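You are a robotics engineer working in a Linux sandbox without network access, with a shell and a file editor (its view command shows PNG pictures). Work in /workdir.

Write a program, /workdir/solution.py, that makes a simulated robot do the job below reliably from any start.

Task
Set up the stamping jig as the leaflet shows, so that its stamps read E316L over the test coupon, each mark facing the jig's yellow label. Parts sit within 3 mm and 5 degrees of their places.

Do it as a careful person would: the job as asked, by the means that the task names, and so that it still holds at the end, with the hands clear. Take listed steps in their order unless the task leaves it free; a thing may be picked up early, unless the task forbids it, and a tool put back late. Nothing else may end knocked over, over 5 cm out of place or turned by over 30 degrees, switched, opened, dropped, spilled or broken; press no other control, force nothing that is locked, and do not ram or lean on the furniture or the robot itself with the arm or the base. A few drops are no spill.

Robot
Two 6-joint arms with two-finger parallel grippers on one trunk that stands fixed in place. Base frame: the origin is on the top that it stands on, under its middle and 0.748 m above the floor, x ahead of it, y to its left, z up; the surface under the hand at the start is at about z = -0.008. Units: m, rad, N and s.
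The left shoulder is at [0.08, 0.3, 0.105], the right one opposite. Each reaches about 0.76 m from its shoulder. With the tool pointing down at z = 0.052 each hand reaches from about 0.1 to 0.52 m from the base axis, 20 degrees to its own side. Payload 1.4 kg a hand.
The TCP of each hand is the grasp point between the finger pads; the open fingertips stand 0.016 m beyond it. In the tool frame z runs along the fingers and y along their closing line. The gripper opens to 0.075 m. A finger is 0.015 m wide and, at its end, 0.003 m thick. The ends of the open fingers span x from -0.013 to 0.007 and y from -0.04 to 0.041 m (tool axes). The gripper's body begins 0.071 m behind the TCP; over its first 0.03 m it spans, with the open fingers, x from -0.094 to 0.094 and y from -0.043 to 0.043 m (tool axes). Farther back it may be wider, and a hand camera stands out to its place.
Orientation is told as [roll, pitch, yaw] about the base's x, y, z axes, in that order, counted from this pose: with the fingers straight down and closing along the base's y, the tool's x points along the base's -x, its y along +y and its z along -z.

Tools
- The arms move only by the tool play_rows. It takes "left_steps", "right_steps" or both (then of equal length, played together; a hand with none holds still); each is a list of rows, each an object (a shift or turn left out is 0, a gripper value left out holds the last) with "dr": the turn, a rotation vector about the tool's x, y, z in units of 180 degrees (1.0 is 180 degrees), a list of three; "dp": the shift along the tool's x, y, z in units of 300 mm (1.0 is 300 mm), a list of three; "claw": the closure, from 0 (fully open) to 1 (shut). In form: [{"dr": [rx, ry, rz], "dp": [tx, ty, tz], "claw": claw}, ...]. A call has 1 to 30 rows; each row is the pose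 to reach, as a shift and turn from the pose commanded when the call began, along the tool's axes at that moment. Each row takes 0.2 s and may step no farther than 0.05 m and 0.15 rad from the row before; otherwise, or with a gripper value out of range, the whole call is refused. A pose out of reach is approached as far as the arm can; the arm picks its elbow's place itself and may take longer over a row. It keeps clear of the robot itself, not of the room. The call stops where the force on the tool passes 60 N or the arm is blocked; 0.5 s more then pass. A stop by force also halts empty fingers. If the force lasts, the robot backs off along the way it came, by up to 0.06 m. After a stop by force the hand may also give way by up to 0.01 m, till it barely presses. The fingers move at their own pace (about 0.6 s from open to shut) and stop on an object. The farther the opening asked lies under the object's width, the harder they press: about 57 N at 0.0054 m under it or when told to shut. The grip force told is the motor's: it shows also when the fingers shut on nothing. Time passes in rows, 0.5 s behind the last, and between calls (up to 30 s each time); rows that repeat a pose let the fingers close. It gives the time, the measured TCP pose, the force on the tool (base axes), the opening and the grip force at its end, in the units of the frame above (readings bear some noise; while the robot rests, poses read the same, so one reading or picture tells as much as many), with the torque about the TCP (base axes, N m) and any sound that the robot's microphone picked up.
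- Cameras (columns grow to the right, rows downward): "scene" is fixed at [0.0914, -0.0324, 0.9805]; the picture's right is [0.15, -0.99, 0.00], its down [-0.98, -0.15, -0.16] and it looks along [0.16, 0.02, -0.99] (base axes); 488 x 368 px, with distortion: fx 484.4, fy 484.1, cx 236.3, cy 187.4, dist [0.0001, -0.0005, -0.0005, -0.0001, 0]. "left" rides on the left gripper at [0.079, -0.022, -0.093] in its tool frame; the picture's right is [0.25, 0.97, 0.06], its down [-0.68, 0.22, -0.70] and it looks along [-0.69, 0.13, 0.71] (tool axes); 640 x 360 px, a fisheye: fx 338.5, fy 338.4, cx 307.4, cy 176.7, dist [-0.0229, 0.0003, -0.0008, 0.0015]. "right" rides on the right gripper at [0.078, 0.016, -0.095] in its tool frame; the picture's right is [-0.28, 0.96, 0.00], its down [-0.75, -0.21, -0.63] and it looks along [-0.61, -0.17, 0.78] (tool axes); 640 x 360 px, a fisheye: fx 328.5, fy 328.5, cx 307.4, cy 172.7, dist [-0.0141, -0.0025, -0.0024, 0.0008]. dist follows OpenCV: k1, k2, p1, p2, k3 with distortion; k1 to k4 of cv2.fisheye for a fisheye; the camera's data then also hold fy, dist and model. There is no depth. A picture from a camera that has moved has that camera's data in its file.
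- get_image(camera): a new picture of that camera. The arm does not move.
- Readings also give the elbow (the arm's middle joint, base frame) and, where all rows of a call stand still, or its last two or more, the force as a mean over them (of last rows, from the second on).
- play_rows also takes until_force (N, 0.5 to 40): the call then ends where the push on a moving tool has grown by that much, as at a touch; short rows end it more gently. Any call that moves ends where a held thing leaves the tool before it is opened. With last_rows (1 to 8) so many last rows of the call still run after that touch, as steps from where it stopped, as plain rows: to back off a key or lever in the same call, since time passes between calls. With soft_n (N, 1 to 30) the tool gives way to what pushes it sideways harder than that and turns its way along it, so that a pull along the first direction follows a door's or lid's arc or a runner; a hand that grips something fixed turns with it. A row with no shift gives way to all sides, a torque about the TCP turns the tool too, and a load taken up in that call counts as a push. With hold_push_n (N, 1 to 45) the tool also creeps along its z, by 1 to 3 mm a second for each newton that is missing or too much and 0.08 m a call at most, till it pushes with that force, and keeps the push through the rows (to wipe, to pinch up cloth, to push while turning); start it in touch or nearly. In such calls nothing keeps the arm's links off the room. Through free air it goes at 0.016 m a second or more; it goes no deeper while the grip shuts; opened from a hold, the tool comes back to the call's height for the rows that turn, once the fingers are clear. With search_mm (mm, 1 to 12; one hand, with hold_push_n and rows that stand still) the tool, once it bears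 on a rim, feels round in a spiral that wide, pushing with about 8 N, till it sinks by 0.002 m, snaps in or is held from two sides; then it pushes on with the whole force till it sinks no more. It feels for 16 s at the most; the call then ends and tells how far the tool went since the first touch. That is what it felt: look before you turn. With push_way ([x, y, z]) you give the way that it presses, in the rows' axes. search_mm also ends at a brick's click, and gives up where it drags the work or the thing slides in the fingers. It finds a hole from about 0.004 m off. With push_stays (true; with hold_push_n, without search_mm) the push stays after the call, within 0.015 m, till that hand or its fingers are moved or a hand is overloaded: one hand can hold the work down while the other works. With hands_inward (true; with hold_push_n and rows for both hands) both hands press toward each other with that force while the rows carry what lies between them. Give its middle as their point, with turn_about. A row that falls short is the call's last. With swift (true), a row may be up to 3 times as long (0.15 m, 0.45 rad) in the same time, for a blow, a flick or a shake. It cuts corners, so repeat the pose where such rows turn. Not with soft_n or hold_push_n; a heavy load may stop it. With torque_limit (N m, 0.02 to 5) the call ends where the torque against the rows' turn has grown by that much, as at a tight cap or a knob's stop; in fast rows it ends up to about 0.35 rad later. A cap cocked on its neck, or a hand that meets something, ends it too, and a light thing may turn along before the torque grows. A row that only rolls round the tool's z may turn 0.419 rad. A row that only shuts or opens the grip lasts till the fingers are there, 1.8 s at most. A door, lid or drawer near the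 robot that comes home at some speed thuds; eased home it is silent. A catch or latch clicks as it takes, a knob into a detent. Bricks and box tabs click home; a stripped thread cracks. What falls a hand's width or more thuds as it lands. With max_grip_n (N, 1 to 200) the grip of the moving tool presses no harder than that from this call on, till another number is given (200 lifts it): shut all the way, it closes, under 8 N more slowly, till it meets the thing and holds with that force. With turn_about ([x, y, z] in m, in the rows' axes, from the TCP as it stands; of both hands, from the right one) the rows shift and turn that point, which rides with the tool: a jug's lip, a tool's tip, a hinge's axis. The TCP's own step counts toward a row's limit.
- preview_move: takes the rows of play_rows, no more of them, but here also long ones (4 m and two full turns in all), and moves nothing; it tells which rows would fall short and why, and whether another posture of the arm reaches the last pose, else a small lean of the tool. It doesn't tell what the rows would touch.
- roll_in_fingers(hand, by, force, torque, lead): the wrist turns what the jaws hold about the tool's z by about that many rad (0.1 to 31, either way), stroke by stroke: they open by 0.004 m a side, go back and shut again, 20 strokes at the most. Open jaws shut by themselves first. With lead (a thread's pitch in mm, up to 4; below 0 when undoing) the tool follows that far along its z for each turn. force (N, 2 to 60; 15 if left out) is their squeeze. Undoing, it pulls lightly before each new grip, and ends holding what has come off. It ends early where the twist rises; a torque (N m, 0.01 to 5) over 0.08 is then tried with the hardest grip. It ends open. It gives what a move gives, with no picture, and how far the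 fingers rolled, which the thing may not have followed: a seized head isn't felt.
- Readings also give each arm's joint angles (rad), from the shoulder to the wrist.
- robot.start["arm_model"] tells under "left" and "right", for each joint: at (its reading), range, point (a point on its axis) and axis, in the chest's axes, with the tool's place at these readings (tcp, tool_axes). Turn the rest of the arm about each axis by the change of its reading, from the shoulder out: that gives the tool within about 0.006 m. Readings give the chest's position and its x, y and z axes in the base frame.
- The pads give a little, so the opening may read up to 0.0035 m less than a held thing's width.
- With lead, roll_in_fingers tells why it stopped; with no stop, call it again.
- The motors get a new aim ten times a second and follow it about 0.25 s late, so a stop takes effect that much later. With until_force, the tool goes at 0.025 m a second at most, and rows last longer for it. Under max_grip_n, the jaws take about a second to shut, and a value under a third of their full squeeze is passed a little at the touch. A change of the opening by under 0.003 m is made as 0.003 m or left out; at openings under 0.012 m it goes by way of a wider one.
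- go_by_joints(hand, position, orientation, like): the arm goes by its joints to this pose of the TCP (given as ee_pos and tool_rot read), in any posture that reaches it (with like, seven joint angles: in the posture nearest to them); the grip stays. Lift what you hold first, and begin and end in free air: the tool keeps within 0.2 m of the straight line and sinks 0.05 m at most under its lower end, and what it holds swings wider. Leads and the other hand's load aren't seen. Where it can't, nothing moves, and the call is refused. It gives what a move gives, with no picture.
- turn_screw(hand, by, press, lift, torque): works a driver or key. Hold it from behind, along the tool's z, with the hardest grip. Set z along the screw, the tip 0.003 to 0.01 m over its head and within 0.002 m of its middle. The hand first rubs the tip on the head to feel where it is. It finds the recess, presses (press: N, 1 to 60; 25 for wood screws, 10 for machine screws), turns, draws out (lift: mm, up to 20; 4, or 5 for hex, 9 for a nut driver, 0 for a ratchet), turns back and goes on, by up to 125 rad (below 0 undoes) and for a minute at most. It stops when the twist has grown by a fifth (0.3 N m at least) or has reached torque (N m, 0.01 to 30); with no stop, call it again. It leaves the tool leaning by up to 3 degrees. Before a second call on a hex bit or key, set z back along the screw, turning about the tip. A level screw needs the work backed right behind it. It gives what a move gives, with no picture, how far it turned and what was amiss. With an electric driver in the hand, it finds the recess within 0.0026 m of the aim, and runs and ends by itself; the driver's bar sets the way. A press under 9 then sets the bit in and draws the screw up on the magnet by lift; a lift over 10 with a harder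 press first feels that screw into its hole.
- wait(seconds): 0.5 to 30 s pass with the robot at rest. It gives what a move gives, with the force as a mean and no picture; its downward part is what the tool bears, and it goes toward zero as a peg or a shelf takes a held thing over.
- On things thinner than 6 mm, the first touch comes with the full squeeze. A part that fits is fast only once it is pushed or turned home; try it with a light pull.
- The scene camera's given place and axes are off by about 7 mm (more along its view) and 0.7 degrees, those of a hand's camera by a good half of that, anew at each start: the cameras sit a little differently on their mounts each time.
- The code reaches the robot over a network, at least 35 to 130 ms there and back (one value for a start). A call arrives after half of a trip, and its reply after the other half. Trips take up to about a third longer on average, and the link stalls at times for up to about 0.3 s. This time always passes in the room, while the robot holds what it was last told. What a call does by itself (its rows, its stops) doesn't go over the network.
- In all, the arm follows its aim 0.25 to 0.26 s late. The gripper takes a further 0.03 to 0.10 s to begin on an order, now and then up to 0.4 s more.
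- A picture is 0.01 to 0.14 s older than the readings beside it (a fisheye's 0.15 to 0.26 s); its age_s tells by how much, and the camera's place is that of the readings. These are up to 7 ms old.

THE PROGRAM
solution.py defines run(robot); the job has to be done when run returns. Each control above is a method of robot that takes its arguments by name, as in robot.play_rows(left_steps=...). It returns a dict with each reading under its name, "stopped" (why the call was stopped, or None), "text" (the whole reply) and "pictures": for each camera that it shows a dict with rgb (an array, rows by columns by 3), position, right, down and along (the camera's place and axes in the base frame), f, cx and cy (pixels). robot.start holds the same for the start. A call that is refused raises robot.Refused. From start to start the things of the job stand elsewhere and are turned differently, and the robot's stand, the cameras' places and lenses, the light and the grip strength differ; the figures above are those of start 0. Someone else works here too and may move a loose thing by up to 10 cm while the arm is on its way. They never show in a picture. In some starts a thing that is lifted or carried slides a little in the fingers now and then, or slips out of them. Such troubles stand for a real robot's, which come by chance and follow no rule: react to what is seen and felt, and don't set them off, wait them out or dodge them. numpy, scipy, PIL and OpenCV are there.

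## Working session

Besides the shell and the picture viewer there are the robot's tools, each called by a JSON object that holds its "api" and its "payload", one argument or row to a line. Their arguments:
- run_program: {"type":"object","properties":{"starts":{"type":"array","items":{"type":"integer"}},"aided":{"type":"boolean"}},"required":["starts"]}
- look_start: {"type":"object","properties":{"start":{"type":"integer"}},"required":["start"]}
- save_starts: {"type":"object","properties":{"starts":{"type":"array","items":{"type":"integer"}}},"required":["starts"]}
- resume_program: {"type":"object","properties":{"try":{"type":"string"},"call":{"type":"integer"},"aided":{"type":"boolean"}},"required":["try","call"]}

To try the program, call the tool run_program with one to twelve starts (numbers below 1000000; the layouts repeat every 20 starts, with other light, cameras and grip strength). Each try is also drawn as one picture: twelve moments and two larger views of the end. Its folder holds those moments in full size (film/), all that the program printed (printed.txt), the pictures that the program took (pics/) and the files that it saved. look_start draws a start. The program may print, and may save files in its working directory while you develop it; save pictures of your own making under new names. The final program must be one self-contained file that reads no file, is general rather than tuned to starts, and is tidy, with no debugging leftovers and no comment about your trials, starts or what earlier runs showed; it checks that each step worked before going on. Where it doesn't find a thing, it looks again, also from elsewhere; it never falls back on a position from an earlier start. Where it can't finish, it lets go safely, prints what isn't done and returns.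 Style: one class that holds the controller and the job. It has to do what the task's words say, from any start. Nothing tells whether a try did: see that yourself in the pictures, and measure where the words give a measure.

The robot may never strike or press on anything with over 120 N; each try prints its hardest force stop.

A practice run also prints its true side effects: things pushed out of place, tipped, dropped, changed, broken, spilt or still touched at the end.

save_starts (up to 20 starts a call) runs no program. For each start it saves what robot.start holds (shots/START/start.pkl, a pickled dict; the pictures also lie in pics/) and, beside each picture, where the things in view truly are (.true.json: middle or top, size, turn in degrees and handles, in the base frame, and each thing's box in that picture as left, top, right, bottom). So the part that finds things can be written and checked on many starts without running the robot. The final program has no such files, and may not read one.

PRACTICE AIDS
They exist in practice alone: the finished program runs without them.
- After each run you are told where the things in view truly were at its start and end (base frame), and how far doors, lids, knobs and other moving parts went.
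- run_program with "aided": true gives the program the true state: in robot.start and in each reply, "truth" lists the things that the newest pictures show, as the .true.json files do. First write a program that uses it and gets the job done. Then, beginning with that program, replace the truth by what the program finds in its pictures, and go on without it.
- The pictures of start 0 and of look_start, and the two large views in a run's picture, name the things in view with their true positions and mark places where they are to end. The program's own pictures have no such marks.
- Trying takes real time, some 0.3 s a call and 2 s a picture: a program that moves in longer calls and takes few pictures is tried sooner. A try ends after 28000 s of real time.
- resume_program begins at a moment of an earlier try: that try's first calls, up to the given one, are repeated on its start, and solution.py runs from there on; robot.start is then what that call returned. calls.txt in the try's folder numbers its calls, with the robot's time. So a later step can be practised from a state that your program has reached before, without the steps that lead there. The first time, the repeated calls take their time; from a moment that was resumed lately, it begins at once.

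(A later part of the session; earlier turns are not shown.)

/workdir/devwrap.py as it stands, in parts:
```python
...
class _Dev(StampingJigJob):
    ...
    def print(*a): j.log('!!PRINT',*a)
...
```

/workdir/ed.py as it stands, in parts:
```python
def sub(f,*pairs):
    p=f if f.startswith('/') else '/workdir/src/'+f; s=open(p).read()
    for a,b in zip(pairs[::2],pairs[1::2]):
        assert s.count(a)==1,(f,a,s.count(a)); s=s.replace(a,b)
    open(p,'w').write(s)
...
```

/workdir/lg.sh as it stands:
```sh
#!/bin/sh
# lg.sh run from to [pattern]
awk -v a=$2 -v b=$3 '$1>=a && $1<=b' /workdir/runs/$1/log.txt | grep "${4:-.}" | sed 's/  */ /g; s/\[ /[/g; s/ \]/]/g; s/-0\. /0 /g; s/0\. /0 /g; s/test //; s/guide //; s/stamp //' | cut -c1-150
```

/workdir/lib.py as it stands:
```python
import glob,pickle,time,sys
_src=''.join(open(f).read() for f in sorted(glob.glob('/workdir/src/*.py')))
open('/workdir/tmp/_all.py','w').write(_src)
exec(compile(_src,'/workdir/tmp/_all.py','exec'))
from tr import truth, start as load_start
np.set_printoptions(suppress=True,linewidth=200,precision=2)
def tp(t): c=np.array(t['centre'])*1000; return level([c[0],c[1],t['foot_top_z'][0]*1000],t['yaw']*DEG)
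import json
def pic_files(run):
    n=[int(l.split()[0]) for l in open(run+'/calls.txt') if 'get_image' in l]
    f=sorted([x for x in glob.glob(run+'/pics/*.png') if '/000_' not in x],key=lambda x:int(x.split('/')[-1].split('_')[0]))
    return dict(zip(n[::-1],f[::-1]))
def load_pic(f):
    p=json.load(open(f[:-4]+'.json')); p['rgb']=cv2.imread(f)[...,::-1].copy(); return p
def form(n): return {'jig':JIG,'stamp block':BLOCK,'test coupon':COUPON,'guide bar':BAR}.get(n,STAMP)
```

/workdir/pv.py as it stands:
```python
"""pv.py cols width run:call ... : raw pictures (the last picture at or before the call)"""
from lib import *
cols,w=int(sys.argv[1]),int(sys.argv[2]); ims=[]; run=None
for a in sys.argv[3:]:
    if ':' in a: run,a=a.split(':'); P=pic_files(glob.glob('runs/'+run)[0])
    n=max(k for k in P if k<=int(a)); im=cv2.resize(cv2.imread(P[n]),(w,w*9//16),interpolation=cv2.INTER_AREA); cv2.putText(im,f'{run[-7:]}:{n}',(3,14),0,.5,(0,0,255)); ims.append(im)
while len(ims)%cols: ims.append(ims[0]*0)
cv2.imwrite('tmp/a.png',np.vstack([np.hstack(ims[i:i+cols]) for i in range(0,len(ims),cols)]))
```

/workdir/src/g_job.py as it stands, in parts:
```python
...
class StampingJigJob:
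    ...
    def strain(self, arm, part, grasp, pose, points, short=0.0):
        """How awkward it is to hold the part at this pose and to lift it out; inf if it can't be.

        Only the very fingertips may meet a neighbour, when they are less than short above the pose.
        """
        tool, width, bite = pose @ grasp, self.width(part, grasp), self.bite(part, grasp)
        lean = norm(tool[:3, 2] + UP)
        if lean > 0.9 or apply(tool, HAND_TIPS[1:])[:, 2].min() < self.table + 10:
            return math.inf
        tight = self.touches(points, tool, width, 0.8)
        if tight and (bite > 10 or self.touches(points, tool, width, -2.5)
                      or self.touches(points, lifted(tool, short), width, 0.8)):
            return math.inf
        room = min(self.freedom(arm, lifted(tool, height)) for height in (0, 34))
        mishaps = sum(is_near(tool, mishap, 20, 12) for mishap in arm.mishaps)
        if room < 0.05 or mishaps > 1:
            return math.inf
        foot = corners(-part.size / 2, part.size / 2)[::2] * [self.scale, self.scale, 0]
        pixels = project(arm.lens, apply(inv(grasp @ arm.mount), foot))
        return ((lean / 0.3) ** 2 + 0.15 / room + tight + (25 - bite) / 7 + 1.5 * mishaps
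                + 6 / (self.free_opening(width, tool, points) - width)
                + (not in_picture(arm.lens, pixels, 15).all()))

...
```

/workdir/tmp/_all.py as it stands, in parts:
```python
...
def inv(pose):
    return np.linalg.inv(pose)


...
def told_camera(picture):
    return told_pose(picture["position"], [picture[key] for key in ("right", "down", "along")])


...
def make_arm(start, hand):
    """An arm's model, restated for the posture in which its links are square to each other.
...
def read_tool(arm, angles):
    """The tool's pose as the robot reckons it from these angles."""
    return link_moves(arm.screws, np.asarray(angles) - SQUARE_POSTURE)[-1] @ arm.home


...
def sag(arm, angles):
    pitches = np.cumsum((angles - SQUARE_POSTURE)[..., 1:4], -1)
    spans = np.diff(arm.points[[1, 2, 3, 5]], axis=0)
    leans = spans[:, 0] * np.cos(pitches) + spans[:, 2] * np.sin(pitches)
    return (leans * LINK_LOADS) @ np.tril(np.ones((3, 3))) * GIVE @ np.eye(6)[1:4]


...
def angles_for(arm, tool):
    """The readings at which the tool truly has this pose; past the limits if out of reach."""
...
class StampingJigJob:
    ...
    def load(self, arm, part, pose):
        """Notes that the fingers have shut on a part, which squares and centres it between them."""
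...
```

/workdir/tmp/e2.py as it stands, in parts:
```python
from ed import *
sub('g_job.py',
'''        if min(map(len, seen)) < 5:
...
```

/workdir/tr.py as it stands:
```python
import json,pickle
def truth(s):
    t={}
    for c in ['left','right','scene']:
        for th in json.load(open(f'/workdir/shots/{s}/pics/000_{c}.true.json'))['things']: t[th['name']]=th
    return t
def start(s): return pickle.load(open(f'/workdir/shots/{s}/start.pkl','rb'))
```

```bash
cd /workdir; ./lg.sh 032_start83 205 275 | grep -v "other hand" | cut -c1-170; echo; ./lg.sh 028_start69 205 240 | grep -v "other hand" | cut -c1-170 | tail -9; echo; ./lg.sh 029_start78 350 392 | grep -v "other hand" | cut -c1-170 | tail -9
```

```text
 205 settle None 1 [-0.7 1.7 -6.4 0.5 -0.4 1.7] -> [-1. 1.4 -3.7 0.3 -0.5 0.4] droop [0 -2. 2. -3. 2. 1.] [4. 8. 8. 6. 7. 6.]
 207 see block 0.38 [0.5 1.1 0.4 -0.1 -0.1 -0.1]
 207 seat 1 0.42 [0.2 -0.1 0.6 -0.6 0 0.4] 
 208 settle None 1 [-1.9 0.5 -1. -0.1 0.7 -0.6] -> [-0.7 0.6 0 -0.1 1. 0.] droop [-1. -1. 2. -3. 0 2.] [4. 8. 8. 6. 7. 6.]
 211 load [0.37, 0.38] [-0.2 -0.1 -0.3 0.3 -0.3 0.] foot [-0.5 -0.4 -0.2] open 12.0
 211 plan 1 ('right', 3.8, 'slot 2', 1, 'tilt', -3, 'k', -1) 0.9
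 212 PUT 1 slot 2
 216 see block 0.5 0.5 [-1.7 -4.1 -0.9 -0.2 0.1 0.]
 216 load [0.33, 0.4] [1.2 0.4 -1.1 0.4 -1. 0.1] foot [0 -0.1 -1.1] open 11.8
 219 see block 0.51 0.51 [1.2 0.7 1.5 0 -0.2 0.2]
 219 load [0.4, 0.4] [0 0 -0.1 -0.2 0.2 0.] foot [0.2 0.3 -0.1] open 11.8
 220 settle None 0 [-0.4 0.4 -0.4 0 -0.1 0.] -> [-0.4 0.4 -0.4 0 -0.1 0.] droop [-2. -4. -5. 0 0 -1.] [4. 8. 8. 6. 7. 6.]
 221 see block 0.51 [0.6 1.1 -0.5 0.1 0 -0.1]
 221 load [0.37, 0.37] [-0.1 0 0 -0.2 0.1 -0.] foot [0.1 0.2 0.] open 11.8
 224 settle None 3 [-1. -0.4 0.1 0.1 0 0.2] -> [0.2 0.4 -0.1 0.4 -0.3 1.1] droop [-2. -4. -5. 0 1. -2.] [4. 8. 8. 6. 7. 6.]
 225 see block 0.5 [-0.2 -0.1 0 0 0 -0.]
 225 load [0.4, 0.41] [-0.2 0 0 0 0.2 -0.] foot [0 -0.1 0.] open 11.8
 226 LOWER in 1 [0.3 0.4 30 0.4 -0.2 1.2] -> [0.4 -0.2 2.2 0.2 -0.2 1.2] F 1.0
 227 load [0.31, 0.38] [-0.5 0.1 -0.4 0 1.6 -0.] foot [1.4 0 -0.6] open 11.8
 230 CHECK_SEAT 1
 231 see block 0.45 [0 0.1 0.2 0 0 0.1]
 231 seat 1 0.39 [-0.4 0.2 2.7 -0.2 -1.1 1.3] CHECK
 231 plan E ('left', 6.3, 'hole 0', 1, 'tilt', 20, 'k', 1) 0.2
 234 PICK E
 239 see block 0.46 0.46 [-0.6 0 1.8 0 0.4 -0.2]
 239 seat E 0.44 [-0.2 0.4 0.1 -0.8 -0.8 0.8] 
 242 see block 0.45 0.45 [0.6 0 0.2 -0.2 0.2 0.2]
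 242 seat E 0.3 [-0.4 0.5 0.4 -0.4 0 1.] 
 247 !!PRINT Trying again: something is in the way of the left hand.
 247 plan E ('left', 7.2, 'hole 0', 1, 'tilt', 20, 'k', 1) 0.2
 248 PICK E
 252 see block 0.47 0.47 [-0.1 0.8 -0.7 0.3 -0.2 -0.2]
 252 seat E 0.45 [-0.1 0.4 0.1 -0.7 -0.9 0.4] 
 255 see block 0.46 0.46 [0.1 -0.5 0 -0.2 0.1 0.1]
 255 seat E 0.38 [-0.5 0.5 0.2 -0.5 -0.3 0.3] 
 256 settle None 1 [-4.2 -8.5 4.3 2.9 -1.2 0.9] -> [0.3 0.1 -0.2 0.6 -0.5 0.1] droop [0 10 -29. 7. -1. 2.] [4. 11. 9. 7. 7. 5.]
 258 see block 0.46 [1.6 0.6 -0.2 0 -0.1 -0.]
 258 seat E 0.41 [-0.3 0.4 0.7 -0.3 -0.1 1.2] 
 262 settle None 4 [2.2 5.2 -0.5 -0.4 0 0.6] -> [0.2 0.7 -0.4 0.4 -0.5 -0.2] droop [0 1. -11. -1. 1. 1.] [4. 11. 9. 7. 7. 5.]
 265 load [0.37, 0.41] [0.1 0.1 -0.6 -0.4 -0.2 -0.1] foot [-0.1 0.6 -0.7] open 11.8
 265 plan E ('left', 2.1, 'hole 0', 1, 'tilt', 20, 'k', 1) 0.0
 266 PUT E hole 0
 271 see jig 0.44 0.44 [2.5 2.2 -0.5 0 -0.1 -0.1]
 271 seat bar 0.34 [-0.7 0.3 0.3 0.1 0 -0.] 
 271 load [0.37, 0.4] [0.4 -0.2 -0.7 0.1 -0.1 0.1] foot [0.3 -0.3 -0.7] open 11.8
 274 see jig 0.43 0.45 [-2.1 -3.6 -1.6 -0.5 0.5 -0.1]
 274 seat bar 0.4 [-0.5 0.3 0.1 0 0 0.] 
 274 load [0.41, 0.45] [0.4 -0.1 -0.5 0 -0.2 0.] foot [0.2 -0.1 -0.6] open 11.8

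 225 seat L 0.23 [-0.1 -0.3 0.4 0.4 -0.4 0.6] CHECK
 225 plan 1 ('left', 6.7, 'hole 2', 0, 'tilt', -25, 'k', 2) 0.1
 226 PICK 1
 230 see block 0.4 0.4 [-1.6 -1.6 0.4 -0.1 0.3 0.]
 230 seat 1 0.36 [-0.3 -0.2 0.3 -0.1 -0.2 -3.6] 
 233 see block 0.36 0.37 [-0.7 1.8 -0.6 0.2 0.1 0.1]
 233 seat 1 0.38 [0 -0.2 0.1 0 -0.8 -2.9] 
 238 !!PRINT Trying again: something is in the way of the left hand.
 238 plan 1 ('right', 8.1, 'hole 2', 0, 'tilt', -10, 'k', -1) 0.2

 377 plan 6 ('left', 6.8, 'hole 3', 0, 'tilt', 5, 'k', 1) 0.2
 378 PICK 6
 382 see block 0.44 0.44 [2. -1.3 -3.9 0.2 -0.1 0.5]
 382 seat 6 0.5 [-0.3 0.1 0 -0.1 0 0.3] 
 385 see block 0.41 0.41 [0 1.8 0.8 0.3 -0.2 -0.1]
 385 seat 6 0.5 [-0.1 0 0.2 -0.1 -0.2 1.7] 
 390 !!PRINT Trying again: something is in the way of the left hand.
 390 plan 6 ('left', 8.0, 'hole 3', 0, 'tilt', 20, 'k', 1) 0.2
 391 PICK 6
```

```bash
cd /workdir && ls runs/032_start83 runs/032_start83/film; sed -n '1,3p;240,250p' runs/032_start83/calls.txt | cut -c1-420; python3 pv.py 3 520 032_start83:242 255 028_start69:233 029_start78:385 400 ; python3 - <<'E'
from lib import *
for run,n in (('032_start83',242),('032_start83',255),('032_start83',258),('028_start69',233),('029_start78',385)):
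    s=pickle.load(open(f'runs/{run}/states.pkl','rb'))[n]; print(run,n,s['camera'][:3,3],s['camera'][:3,2],s['table'])
E
```

```text
runs/032_start83:
calls.txt
film
film.png
fits.pkl
log.txt
pics
printed.txt
solution.py
states.pkl

runs/032_start83/film:
00_0s.png
01_38s.png
02_82s.png
03_100s.png
04_152s.png
05_213s.png
06_294s.png
07_414s.png
08_577s.png
09_686s.png
10_806s.png
11_942s.png
1 2.1 s play_rows
2 2.9 s go_by_joints
3 9.5 s play_rows
240 511.1 s play_rows
241 516.3 s play_rows
242 516.4 s get_image
243 520.1 s play_rows
244 521.0 s play_rows
245 522.0 s play_rows
246 523.0 s play_rows
247 524.0 s play_rows
248 525.3 s preview_move
249 525.4 s preview_move
250 530.0 s play_rows
032_start83 242 [ 325.96 -176.52  220.01] [-0.4  -0.03 -0.92] -6.169473958807678
032_start83 255 [ 326.28 -175.85  226.24] [-0.4  -0.04 -0.92] -6.169473958807678
032_start83 258 [ 327.5  -181.05  190.36] [-0.39 -0.1  -0.92] -6.169473958807678
028_start69 233 [263.48 -58.22 135.35] [-0.03 -0.87 -0.48] -7.772057922637587
029_start78 385 [389.6  -96.83 217.94] [-0.61 -0.22 -0.76] -8.333155713502503
```

View /workdir/tmp/a.png

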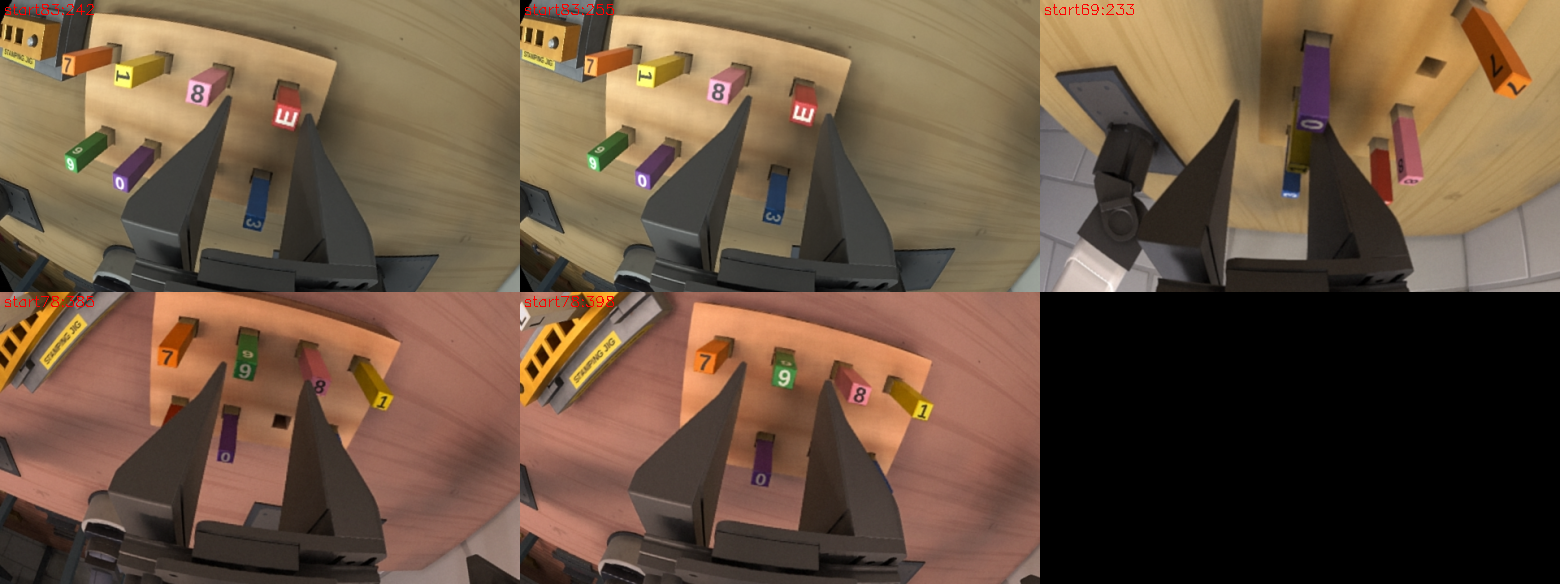

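```bash
cd /workdir && python3 - <<'E'
from lib import *
import re
for run,n in (('032_start83',242),('032_start83',255),('032_start83',258),('028_start69',233),('029_start78',385),('029_start78',398)):
    P=pic_files('runs/'+run); p=json.load(open(P[n][:-4]+'.json')); p0=json.load(open(f'runs/{run}/pics/000_left.json'))
    st=load_start(0); arm=make_arm(st,'left')
    told=inv(read_tool(arm,arm.angles))@told_camera(p0)
    tool=told_camera(p)@inv(told); a=angles_for(arm,tool); a=a+sag(arm,a)
    print(run,n,'read angles',a,'leeway',np.minimum(a-arm.limits[:,0],arm.limits[:,1]-a))
E
```

```text
032_start83 242 read angles [ 1.33  0.97  0.56  1.55  1.94 -1.98] leeway [ 1.69  1.09 -0.04 -0.01  1.17  0.08]
032_start83 255 read angles [ 1.32  0.94  0.58  1.53  1.93 -1.98] leeway [ 1.7   1.12 -0.02  0.01  1.18  0.08]
032_start83 258 read angles [ 1.32  0.89  0.84  1.27  1.92 -1.98] leeway [1.7  1.17 0.24 0.27 1.18 0.08]
028_start69 233 read angles [ 1.14  0.95  0.62  1.32  1.3  -0.52] leeway [1.88 1.11 0.02 0.22 1.26 1.54]
029_start78 385 read angles [ 1.14  0.85  0.57  1.55  1.6  -1.92] leeway [ 1.88  1.21 -0.03 -0.01  1.5   0.14]
029_start78 398 read angles [ 1.23  0.69  0.94  1.33  1.84 -1.85] leeway [1.79 1.37 0.34 0.2  1.26 0.21]
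```

```bash
cd /workdir && cat tplan.py
```

```text
from lib import *
COL=dict(zip('red blue yellow green white orange pink purple'.split(),range(8)))
def setup(s):
    st=load_start(s); T=truth(s); st.setdefault('stopped',None); j=StampingJigJob(Record(start=st)); j.has_free_way=lambda *a:True
    for a in j.arms: a.mount=inv(read_tool(a,a.angles))@told_camera(a.lens)
    j.scale=T['test coupon']['size'][0]/.110
    for th,n in((j.jig,'stamping jig base'),(j.block,'stamp block'),(j.coupon,'test coupon'),(j.bar,'guide bar')): th.pose=tp(T[n]); th.found=True
    j.table=j.jig.pose[2,3]; rng=np.random.default_rng(s)
    for stp,m in zip(j.stamps,rng.permutation(8)): stp.evidence[m,rng.integers(4)]=1
    j.identify_stamps(); return j
if __name__=='__main__':
  for s in map(int,sys.argv[1:]):
    try: j=setup(s)
    except KeyError as e: print(s,'no truth',e); continue
    out=[]; t=time.time()
    for parts in ([j.coupon],[j.bar],[x for x in j.stamps if x.goal]):
        for _ in range(14):
            w=[p for p in parts if not j.is_in_place(p)]
            if not w: break
            p=min(w,key=j.turn_in_row); m=j.plan(p)
            if not m: out.append('FAIL '+p.name); break
            side=(level((0,0,0),m.quarter*QUARTER)@m.grasp)[0,0]; hid=''
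            if m.socket.holder is j.bar:
                i=int(m.socket.name[-1])+int(np.sign(side)); hid='*' if abs(side)>.5 and any(x.socket and x.socket.name==f'hole {i}' for x in j.stamps) else ''
            out.append(f"{p.name[-1]}{m.arm.hand[0]}{'' if m.socket is p.goal else '>'+m.socket.name[0]+m.socket.name[-1]}:{j.bite(p,m.grasp):.0f}{"y" if abs(side)>.5 else "x"}{math.asin(m.grasp[2,0])/DEG:.0f}{hid}")
            p.socket,p.seat=m.socket,m.socket.seat; p.evidence=np.roll(p.evidence,m.quarter,1)
    print(s,*out,round(time.time()-t))
```

```bash
cd /workdir && S="0 1 2 3 4 5 6 7 8 9 10 11 12 13 14 15 16 17 18 19"; (python3 tplan.py $S > tmp/p1.txt &) ; sleep 5; PYTHONPATH=. python3 - <<'E'
from ed import *
sub('g_job.py','for height in (0, 34))','for height in (0, 40))')
E
python3 tplan.py $S > tmp/p2.txt; sleep 8; for f in p1 p2; do echo $f lines $(wc -l < tmp/$f.txt) moves $(grep -o ':' tmp/$f.txt | wc -l) fails $(grep -c FAIL tmp/$f.txt) deep $(grep -o ':25' tmp/$f.txt | wc -l) hidden $(grep -o '\*' tmp/$f.txt | wc -l); done; diff <(sed 's/ [0-9]*$//' tmp/p1.txt) <(sed 's/ [0-9]*$//' tmp/p2.txt)
```

```text
p1 lines 0 moves 0 fails 0 deep 0 hidden 0
p2 lines 0 moves 0 fails 0 deep 0 hidden 0Traceback (most recent call last):
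  File "/workdir/tplan.py", line 13, in <module>
    try: j=setup(s)
           ~~~~~^^^
  File "/workdir/tplan.py", line 4, in setup
    st=load_start(s); T=truth(s); st.setdefault('stopped',None); j=StampingJigJob(Record(start=st)); j.has_free_way=lambda *a:True
                                                                   ~~~~~~~~~~~~~~^^^^^^^^^^^^^^^^^^
  File "/workdir/tmp/_all.py", line 885, in __init__
    self.troubles = RuntimeError, ValueError, robot.Refused   # these end a step, not the job
                                              ^^^^^^^^^^^^^
AttributeError: 'types.SimpleNamespace' object has no attribute 'Refused'
Traceback (most recent call last):
  File "/workdir/tplan.py", line 13, in <module>
    try: j=setup(s)
           ~~~~~^^^
  File "/workdir/tplan.py", line 4, in setup
    st=load_start(s); T=truth(s); st.setdefault('stopped',None); j=StampingJigJob(Record(start=st)); j.has_free_way=lambda *a:True
                                                                   ~~~~~~~~~~~~~~^^^^^^^^^^^^^^^^^^
  File "/workdir/tmp/_all.py", line 885, in __init__
    self.troubles = RuntimeError, ValueError, robot.Refused   # these end a step, not the job
                                              ^^^^^^^^^^^^^
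AttributeError: 'types.SimpleNamespace' object has no attribute 'Refused'
```

```bash
cd /workdir && sed -i 's/Record(start=st)/Record(start=st,Refused=OSError)/' tplan.py && S="0 1 2 3 4 5 6 7 8 9 10 11 12 13 14 15 16 17 18 19"
sed -i 's/for height in (0, 40))/for height in (0, 34))/' src/g_job.py; python3 tplan.py $S > tmp/p1.txt & sleep 6
sed -i 's/for height in (0, 34))/for height in (0, 40))/' src/g_job.py; python3 tplan.py $S > tmp/p2.txt; wait
for f in p1 p2; do echo $f lines $(wc -l < tmp/$f.txt) moves $(grep -o ':' tmp/$f.txt | wc -l) fails $(grep -c FAIL tmp/$f.txt) deep $(grep -o ':25' tmp/$f.txt | wc -l) hidden $(grep -o '\*' tmp/$f.txt | wc -l); done; diff <(sed 's/ [0-9]*$//' tmp/p1.txt) <(sed 's/ [0-9]*$//' tmp/p2.txt); grep -n "for height in (0, 40))" src/g_job.py
```

```text
p1 lines 20 moves 146 fails 0 deep 77 hidden 28
p2 lines 20 moves 149 fails 0 deep 81 hidden 29
1,4c1,4
< 0 nl:8y0 rl:10y0 3r:25y0 Er:25y15* 6r:25y-5 1r:17x-5 Lr:9y0
< 1 nl:8y0 rl:10y0 1r:25x-5 6r:25y-5* Lr:17x-5 3r:17x-10 Er:17x-10
< 2 nl:8y0 rl:10y0 Er:25x-5 Lr:25x10 1r:25y-10 6l:25y-25* 3r:9y-10*
< 3 nl:8y0 rl:10y0 6r>s6:25y-5 Er>s7:25x0 Ll:25y-10 El:25y20 1l:25x0 3l:25y-25* 6r:25y-20*
---
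> 0 nl:8y0 rl:10y0 3r:25y0 Er:25y15* 6r:25y-5 1r:17x-10 Lr:9y0
> 1 nl:8y0 rl:10y0 1r:25x-10 6r:25y-5* Lr:17x-5 3r:17x-10 Er:17x-10
> 2 nl:8y0 rl:10y0 Er:25x-10 Lr:25x10 1r:25y-10 6l:25y-25* 3r:9y-10*
> 3 nl:8y0 rl:10y0 6r>s6:25y-5 Er>s7:25x0 Ll:25y-10 El:25y20 3r>s4:25y-5 1l:25x0 3l:25y-20* 6r:25y-20*
6,7c6,7
< 5 nl:8y0 rl:10y0 3r:25y5 Er:25y5* 6r:25x-10 Ll:25y-20* 1r:25y-20*
< 6 nl:8y0 rl:9y0 6l:25y-5 Ll:25y-5* 1l:25y0* 3l:25y5* El:25y-5*
---
> 5 nl:8y0 rl:10y0 3r:25y5 Er:25y5* 6r:25x-15 Ll:25y-20* 1r:25y-20*
> 6 nl:8y0 rl:9y0 6l:25y-5 Ll:25y-5* 1l:25y0* 3l:25y0* El:25y-5*
9,14c9,14
< 8 nl:8y-5 rl:9y-5 Er:25y-10 3r:9x-10 1r:9x-5 6r:17x0 Lr:17x0
< 9 nl:8y0 rl:10y0 6r:25y0 Er:25x-10 3r:25y-25 1r:25y-25* Lr:25y-25
< 10 nl:8y0 rl:10y-5 Er:25y-15 3l:25y-20 1r:25y-20 Lr:25x-10 6r:25y-20*
< 11 nl:8y0 rl:10y0 6l:25y-15 Ll:25y-20* 1r:25y15* Er:25x-10 3r:17x-15
< 12 nl:8y0 rl:10y0 Lr:25x-10 1l:25x5 Er:25x-20 3l:25y-25* 6r:25y-25*
< 13 nl:8y0 rl:10y0 Lr:25y-20 1r:25x10 3r:17x10 Er:17x-10 6r:17x10
---
> 8 nl:8y-5 rl:9y-5 Er:25y-10 3r:9x-10 1r:9x-5 Lr:25x-5 6r:9y-10*
> 9 nl:8y0 rl:10y0 Er:25x-10 3r:25y-25 1r:25y-25 6r:25y5* Lr:25y-25
> 10 nl:8y0 rl:10y-5 Er:25y-20 3l:25y-20 1r:25y-20 Lr:25x-10 6r:25y-20*
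> 11 nl:8y0 rl:10y0 6l:25y-15 Ll:25y-20* 1r:25y25* Er:25x-15 3r:17x-15
> 12 nl:8y0 rl:10y-5 1r>s4:25y0 Lr:25x-15 1l:25x10 Er:25x-20 3l:25y-25* 6r:25y-25*
> 13 nl:8y0 rl:10y0 Lr:25y-20 3r:25x10 1r:17x10 Er:17x-15 6r:17x15
16,19c16,19
< 15 nl:8y0 rl:9y0 El:25x-10 1l:25x0 6r:25y-20* 3r:9x-15 Ll:17x5
< 16 nl:8y0 rl:10y0 El:25y-5 Ll:25x-10 6r>s1:25y-5 1l:25x-25 3l:17x-10 6l:25y-20*
< 17 nl:8y0 rl:10y0 Lr:25y-15 6r:25y-20 1r:25y-20 Er:25x-5 3r:25y-20*
< 18 nl:8y0 rl:10y0 Lr>s3:25y0 6r>s7:25y0 Lr:25x-10 6r:17x-15 1l:17x-10 3l:17x15 El:17x25
---
> 15 nl:8y0 rl:9y0 El:25x-10 3r:9x-15 1l:17x5 6r:25y-25* Ll:17x5
> 16 nl:8y0 rl:10y0 6r>s3:25y0 El:25y-5 Ll:25x-10 1l:25x-25 3l:17x-10 6r:25y-25*
> 17 nl:8y0 rl:10y0 Lr:25y-15 6r:25y-20 1r:25y-20 Er:25x-10 3r:25y-20*
> 18 nl:8y0 rl:10y0 Lr>s3:25y0 6r>s7:25y0 Lr:25x-15 6r:17x-15 1l:17x-10 3l:17x15 Er>s0:25x0 El:25y-25
773:        room = min(self.freedom(arm, lifted(tool, height)) for height in (0, 40))
```

```bash
cd /workdir && sed -i 's/for height in (0, 40))/for height in (0, 34))/' src/g_job.py && rm -rf tmp/src_v10 && cp -r src tmp/src_v10 && ./build.sh final && diff <(cat src/*.py) <(head -n $(cat src/*.py | wc -l) runs/032_start75/solution.py) && echo "same source as run 032"; tail -4 solution.py; grep -c "_Dev\|pickle" solution.py; md5sum solution.py
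```

```text
same source as run 032


def run(robot):
    StampingJigJob(robot).run()
0
afb8d766827bdd192872b543b35c6512  solution.py
```

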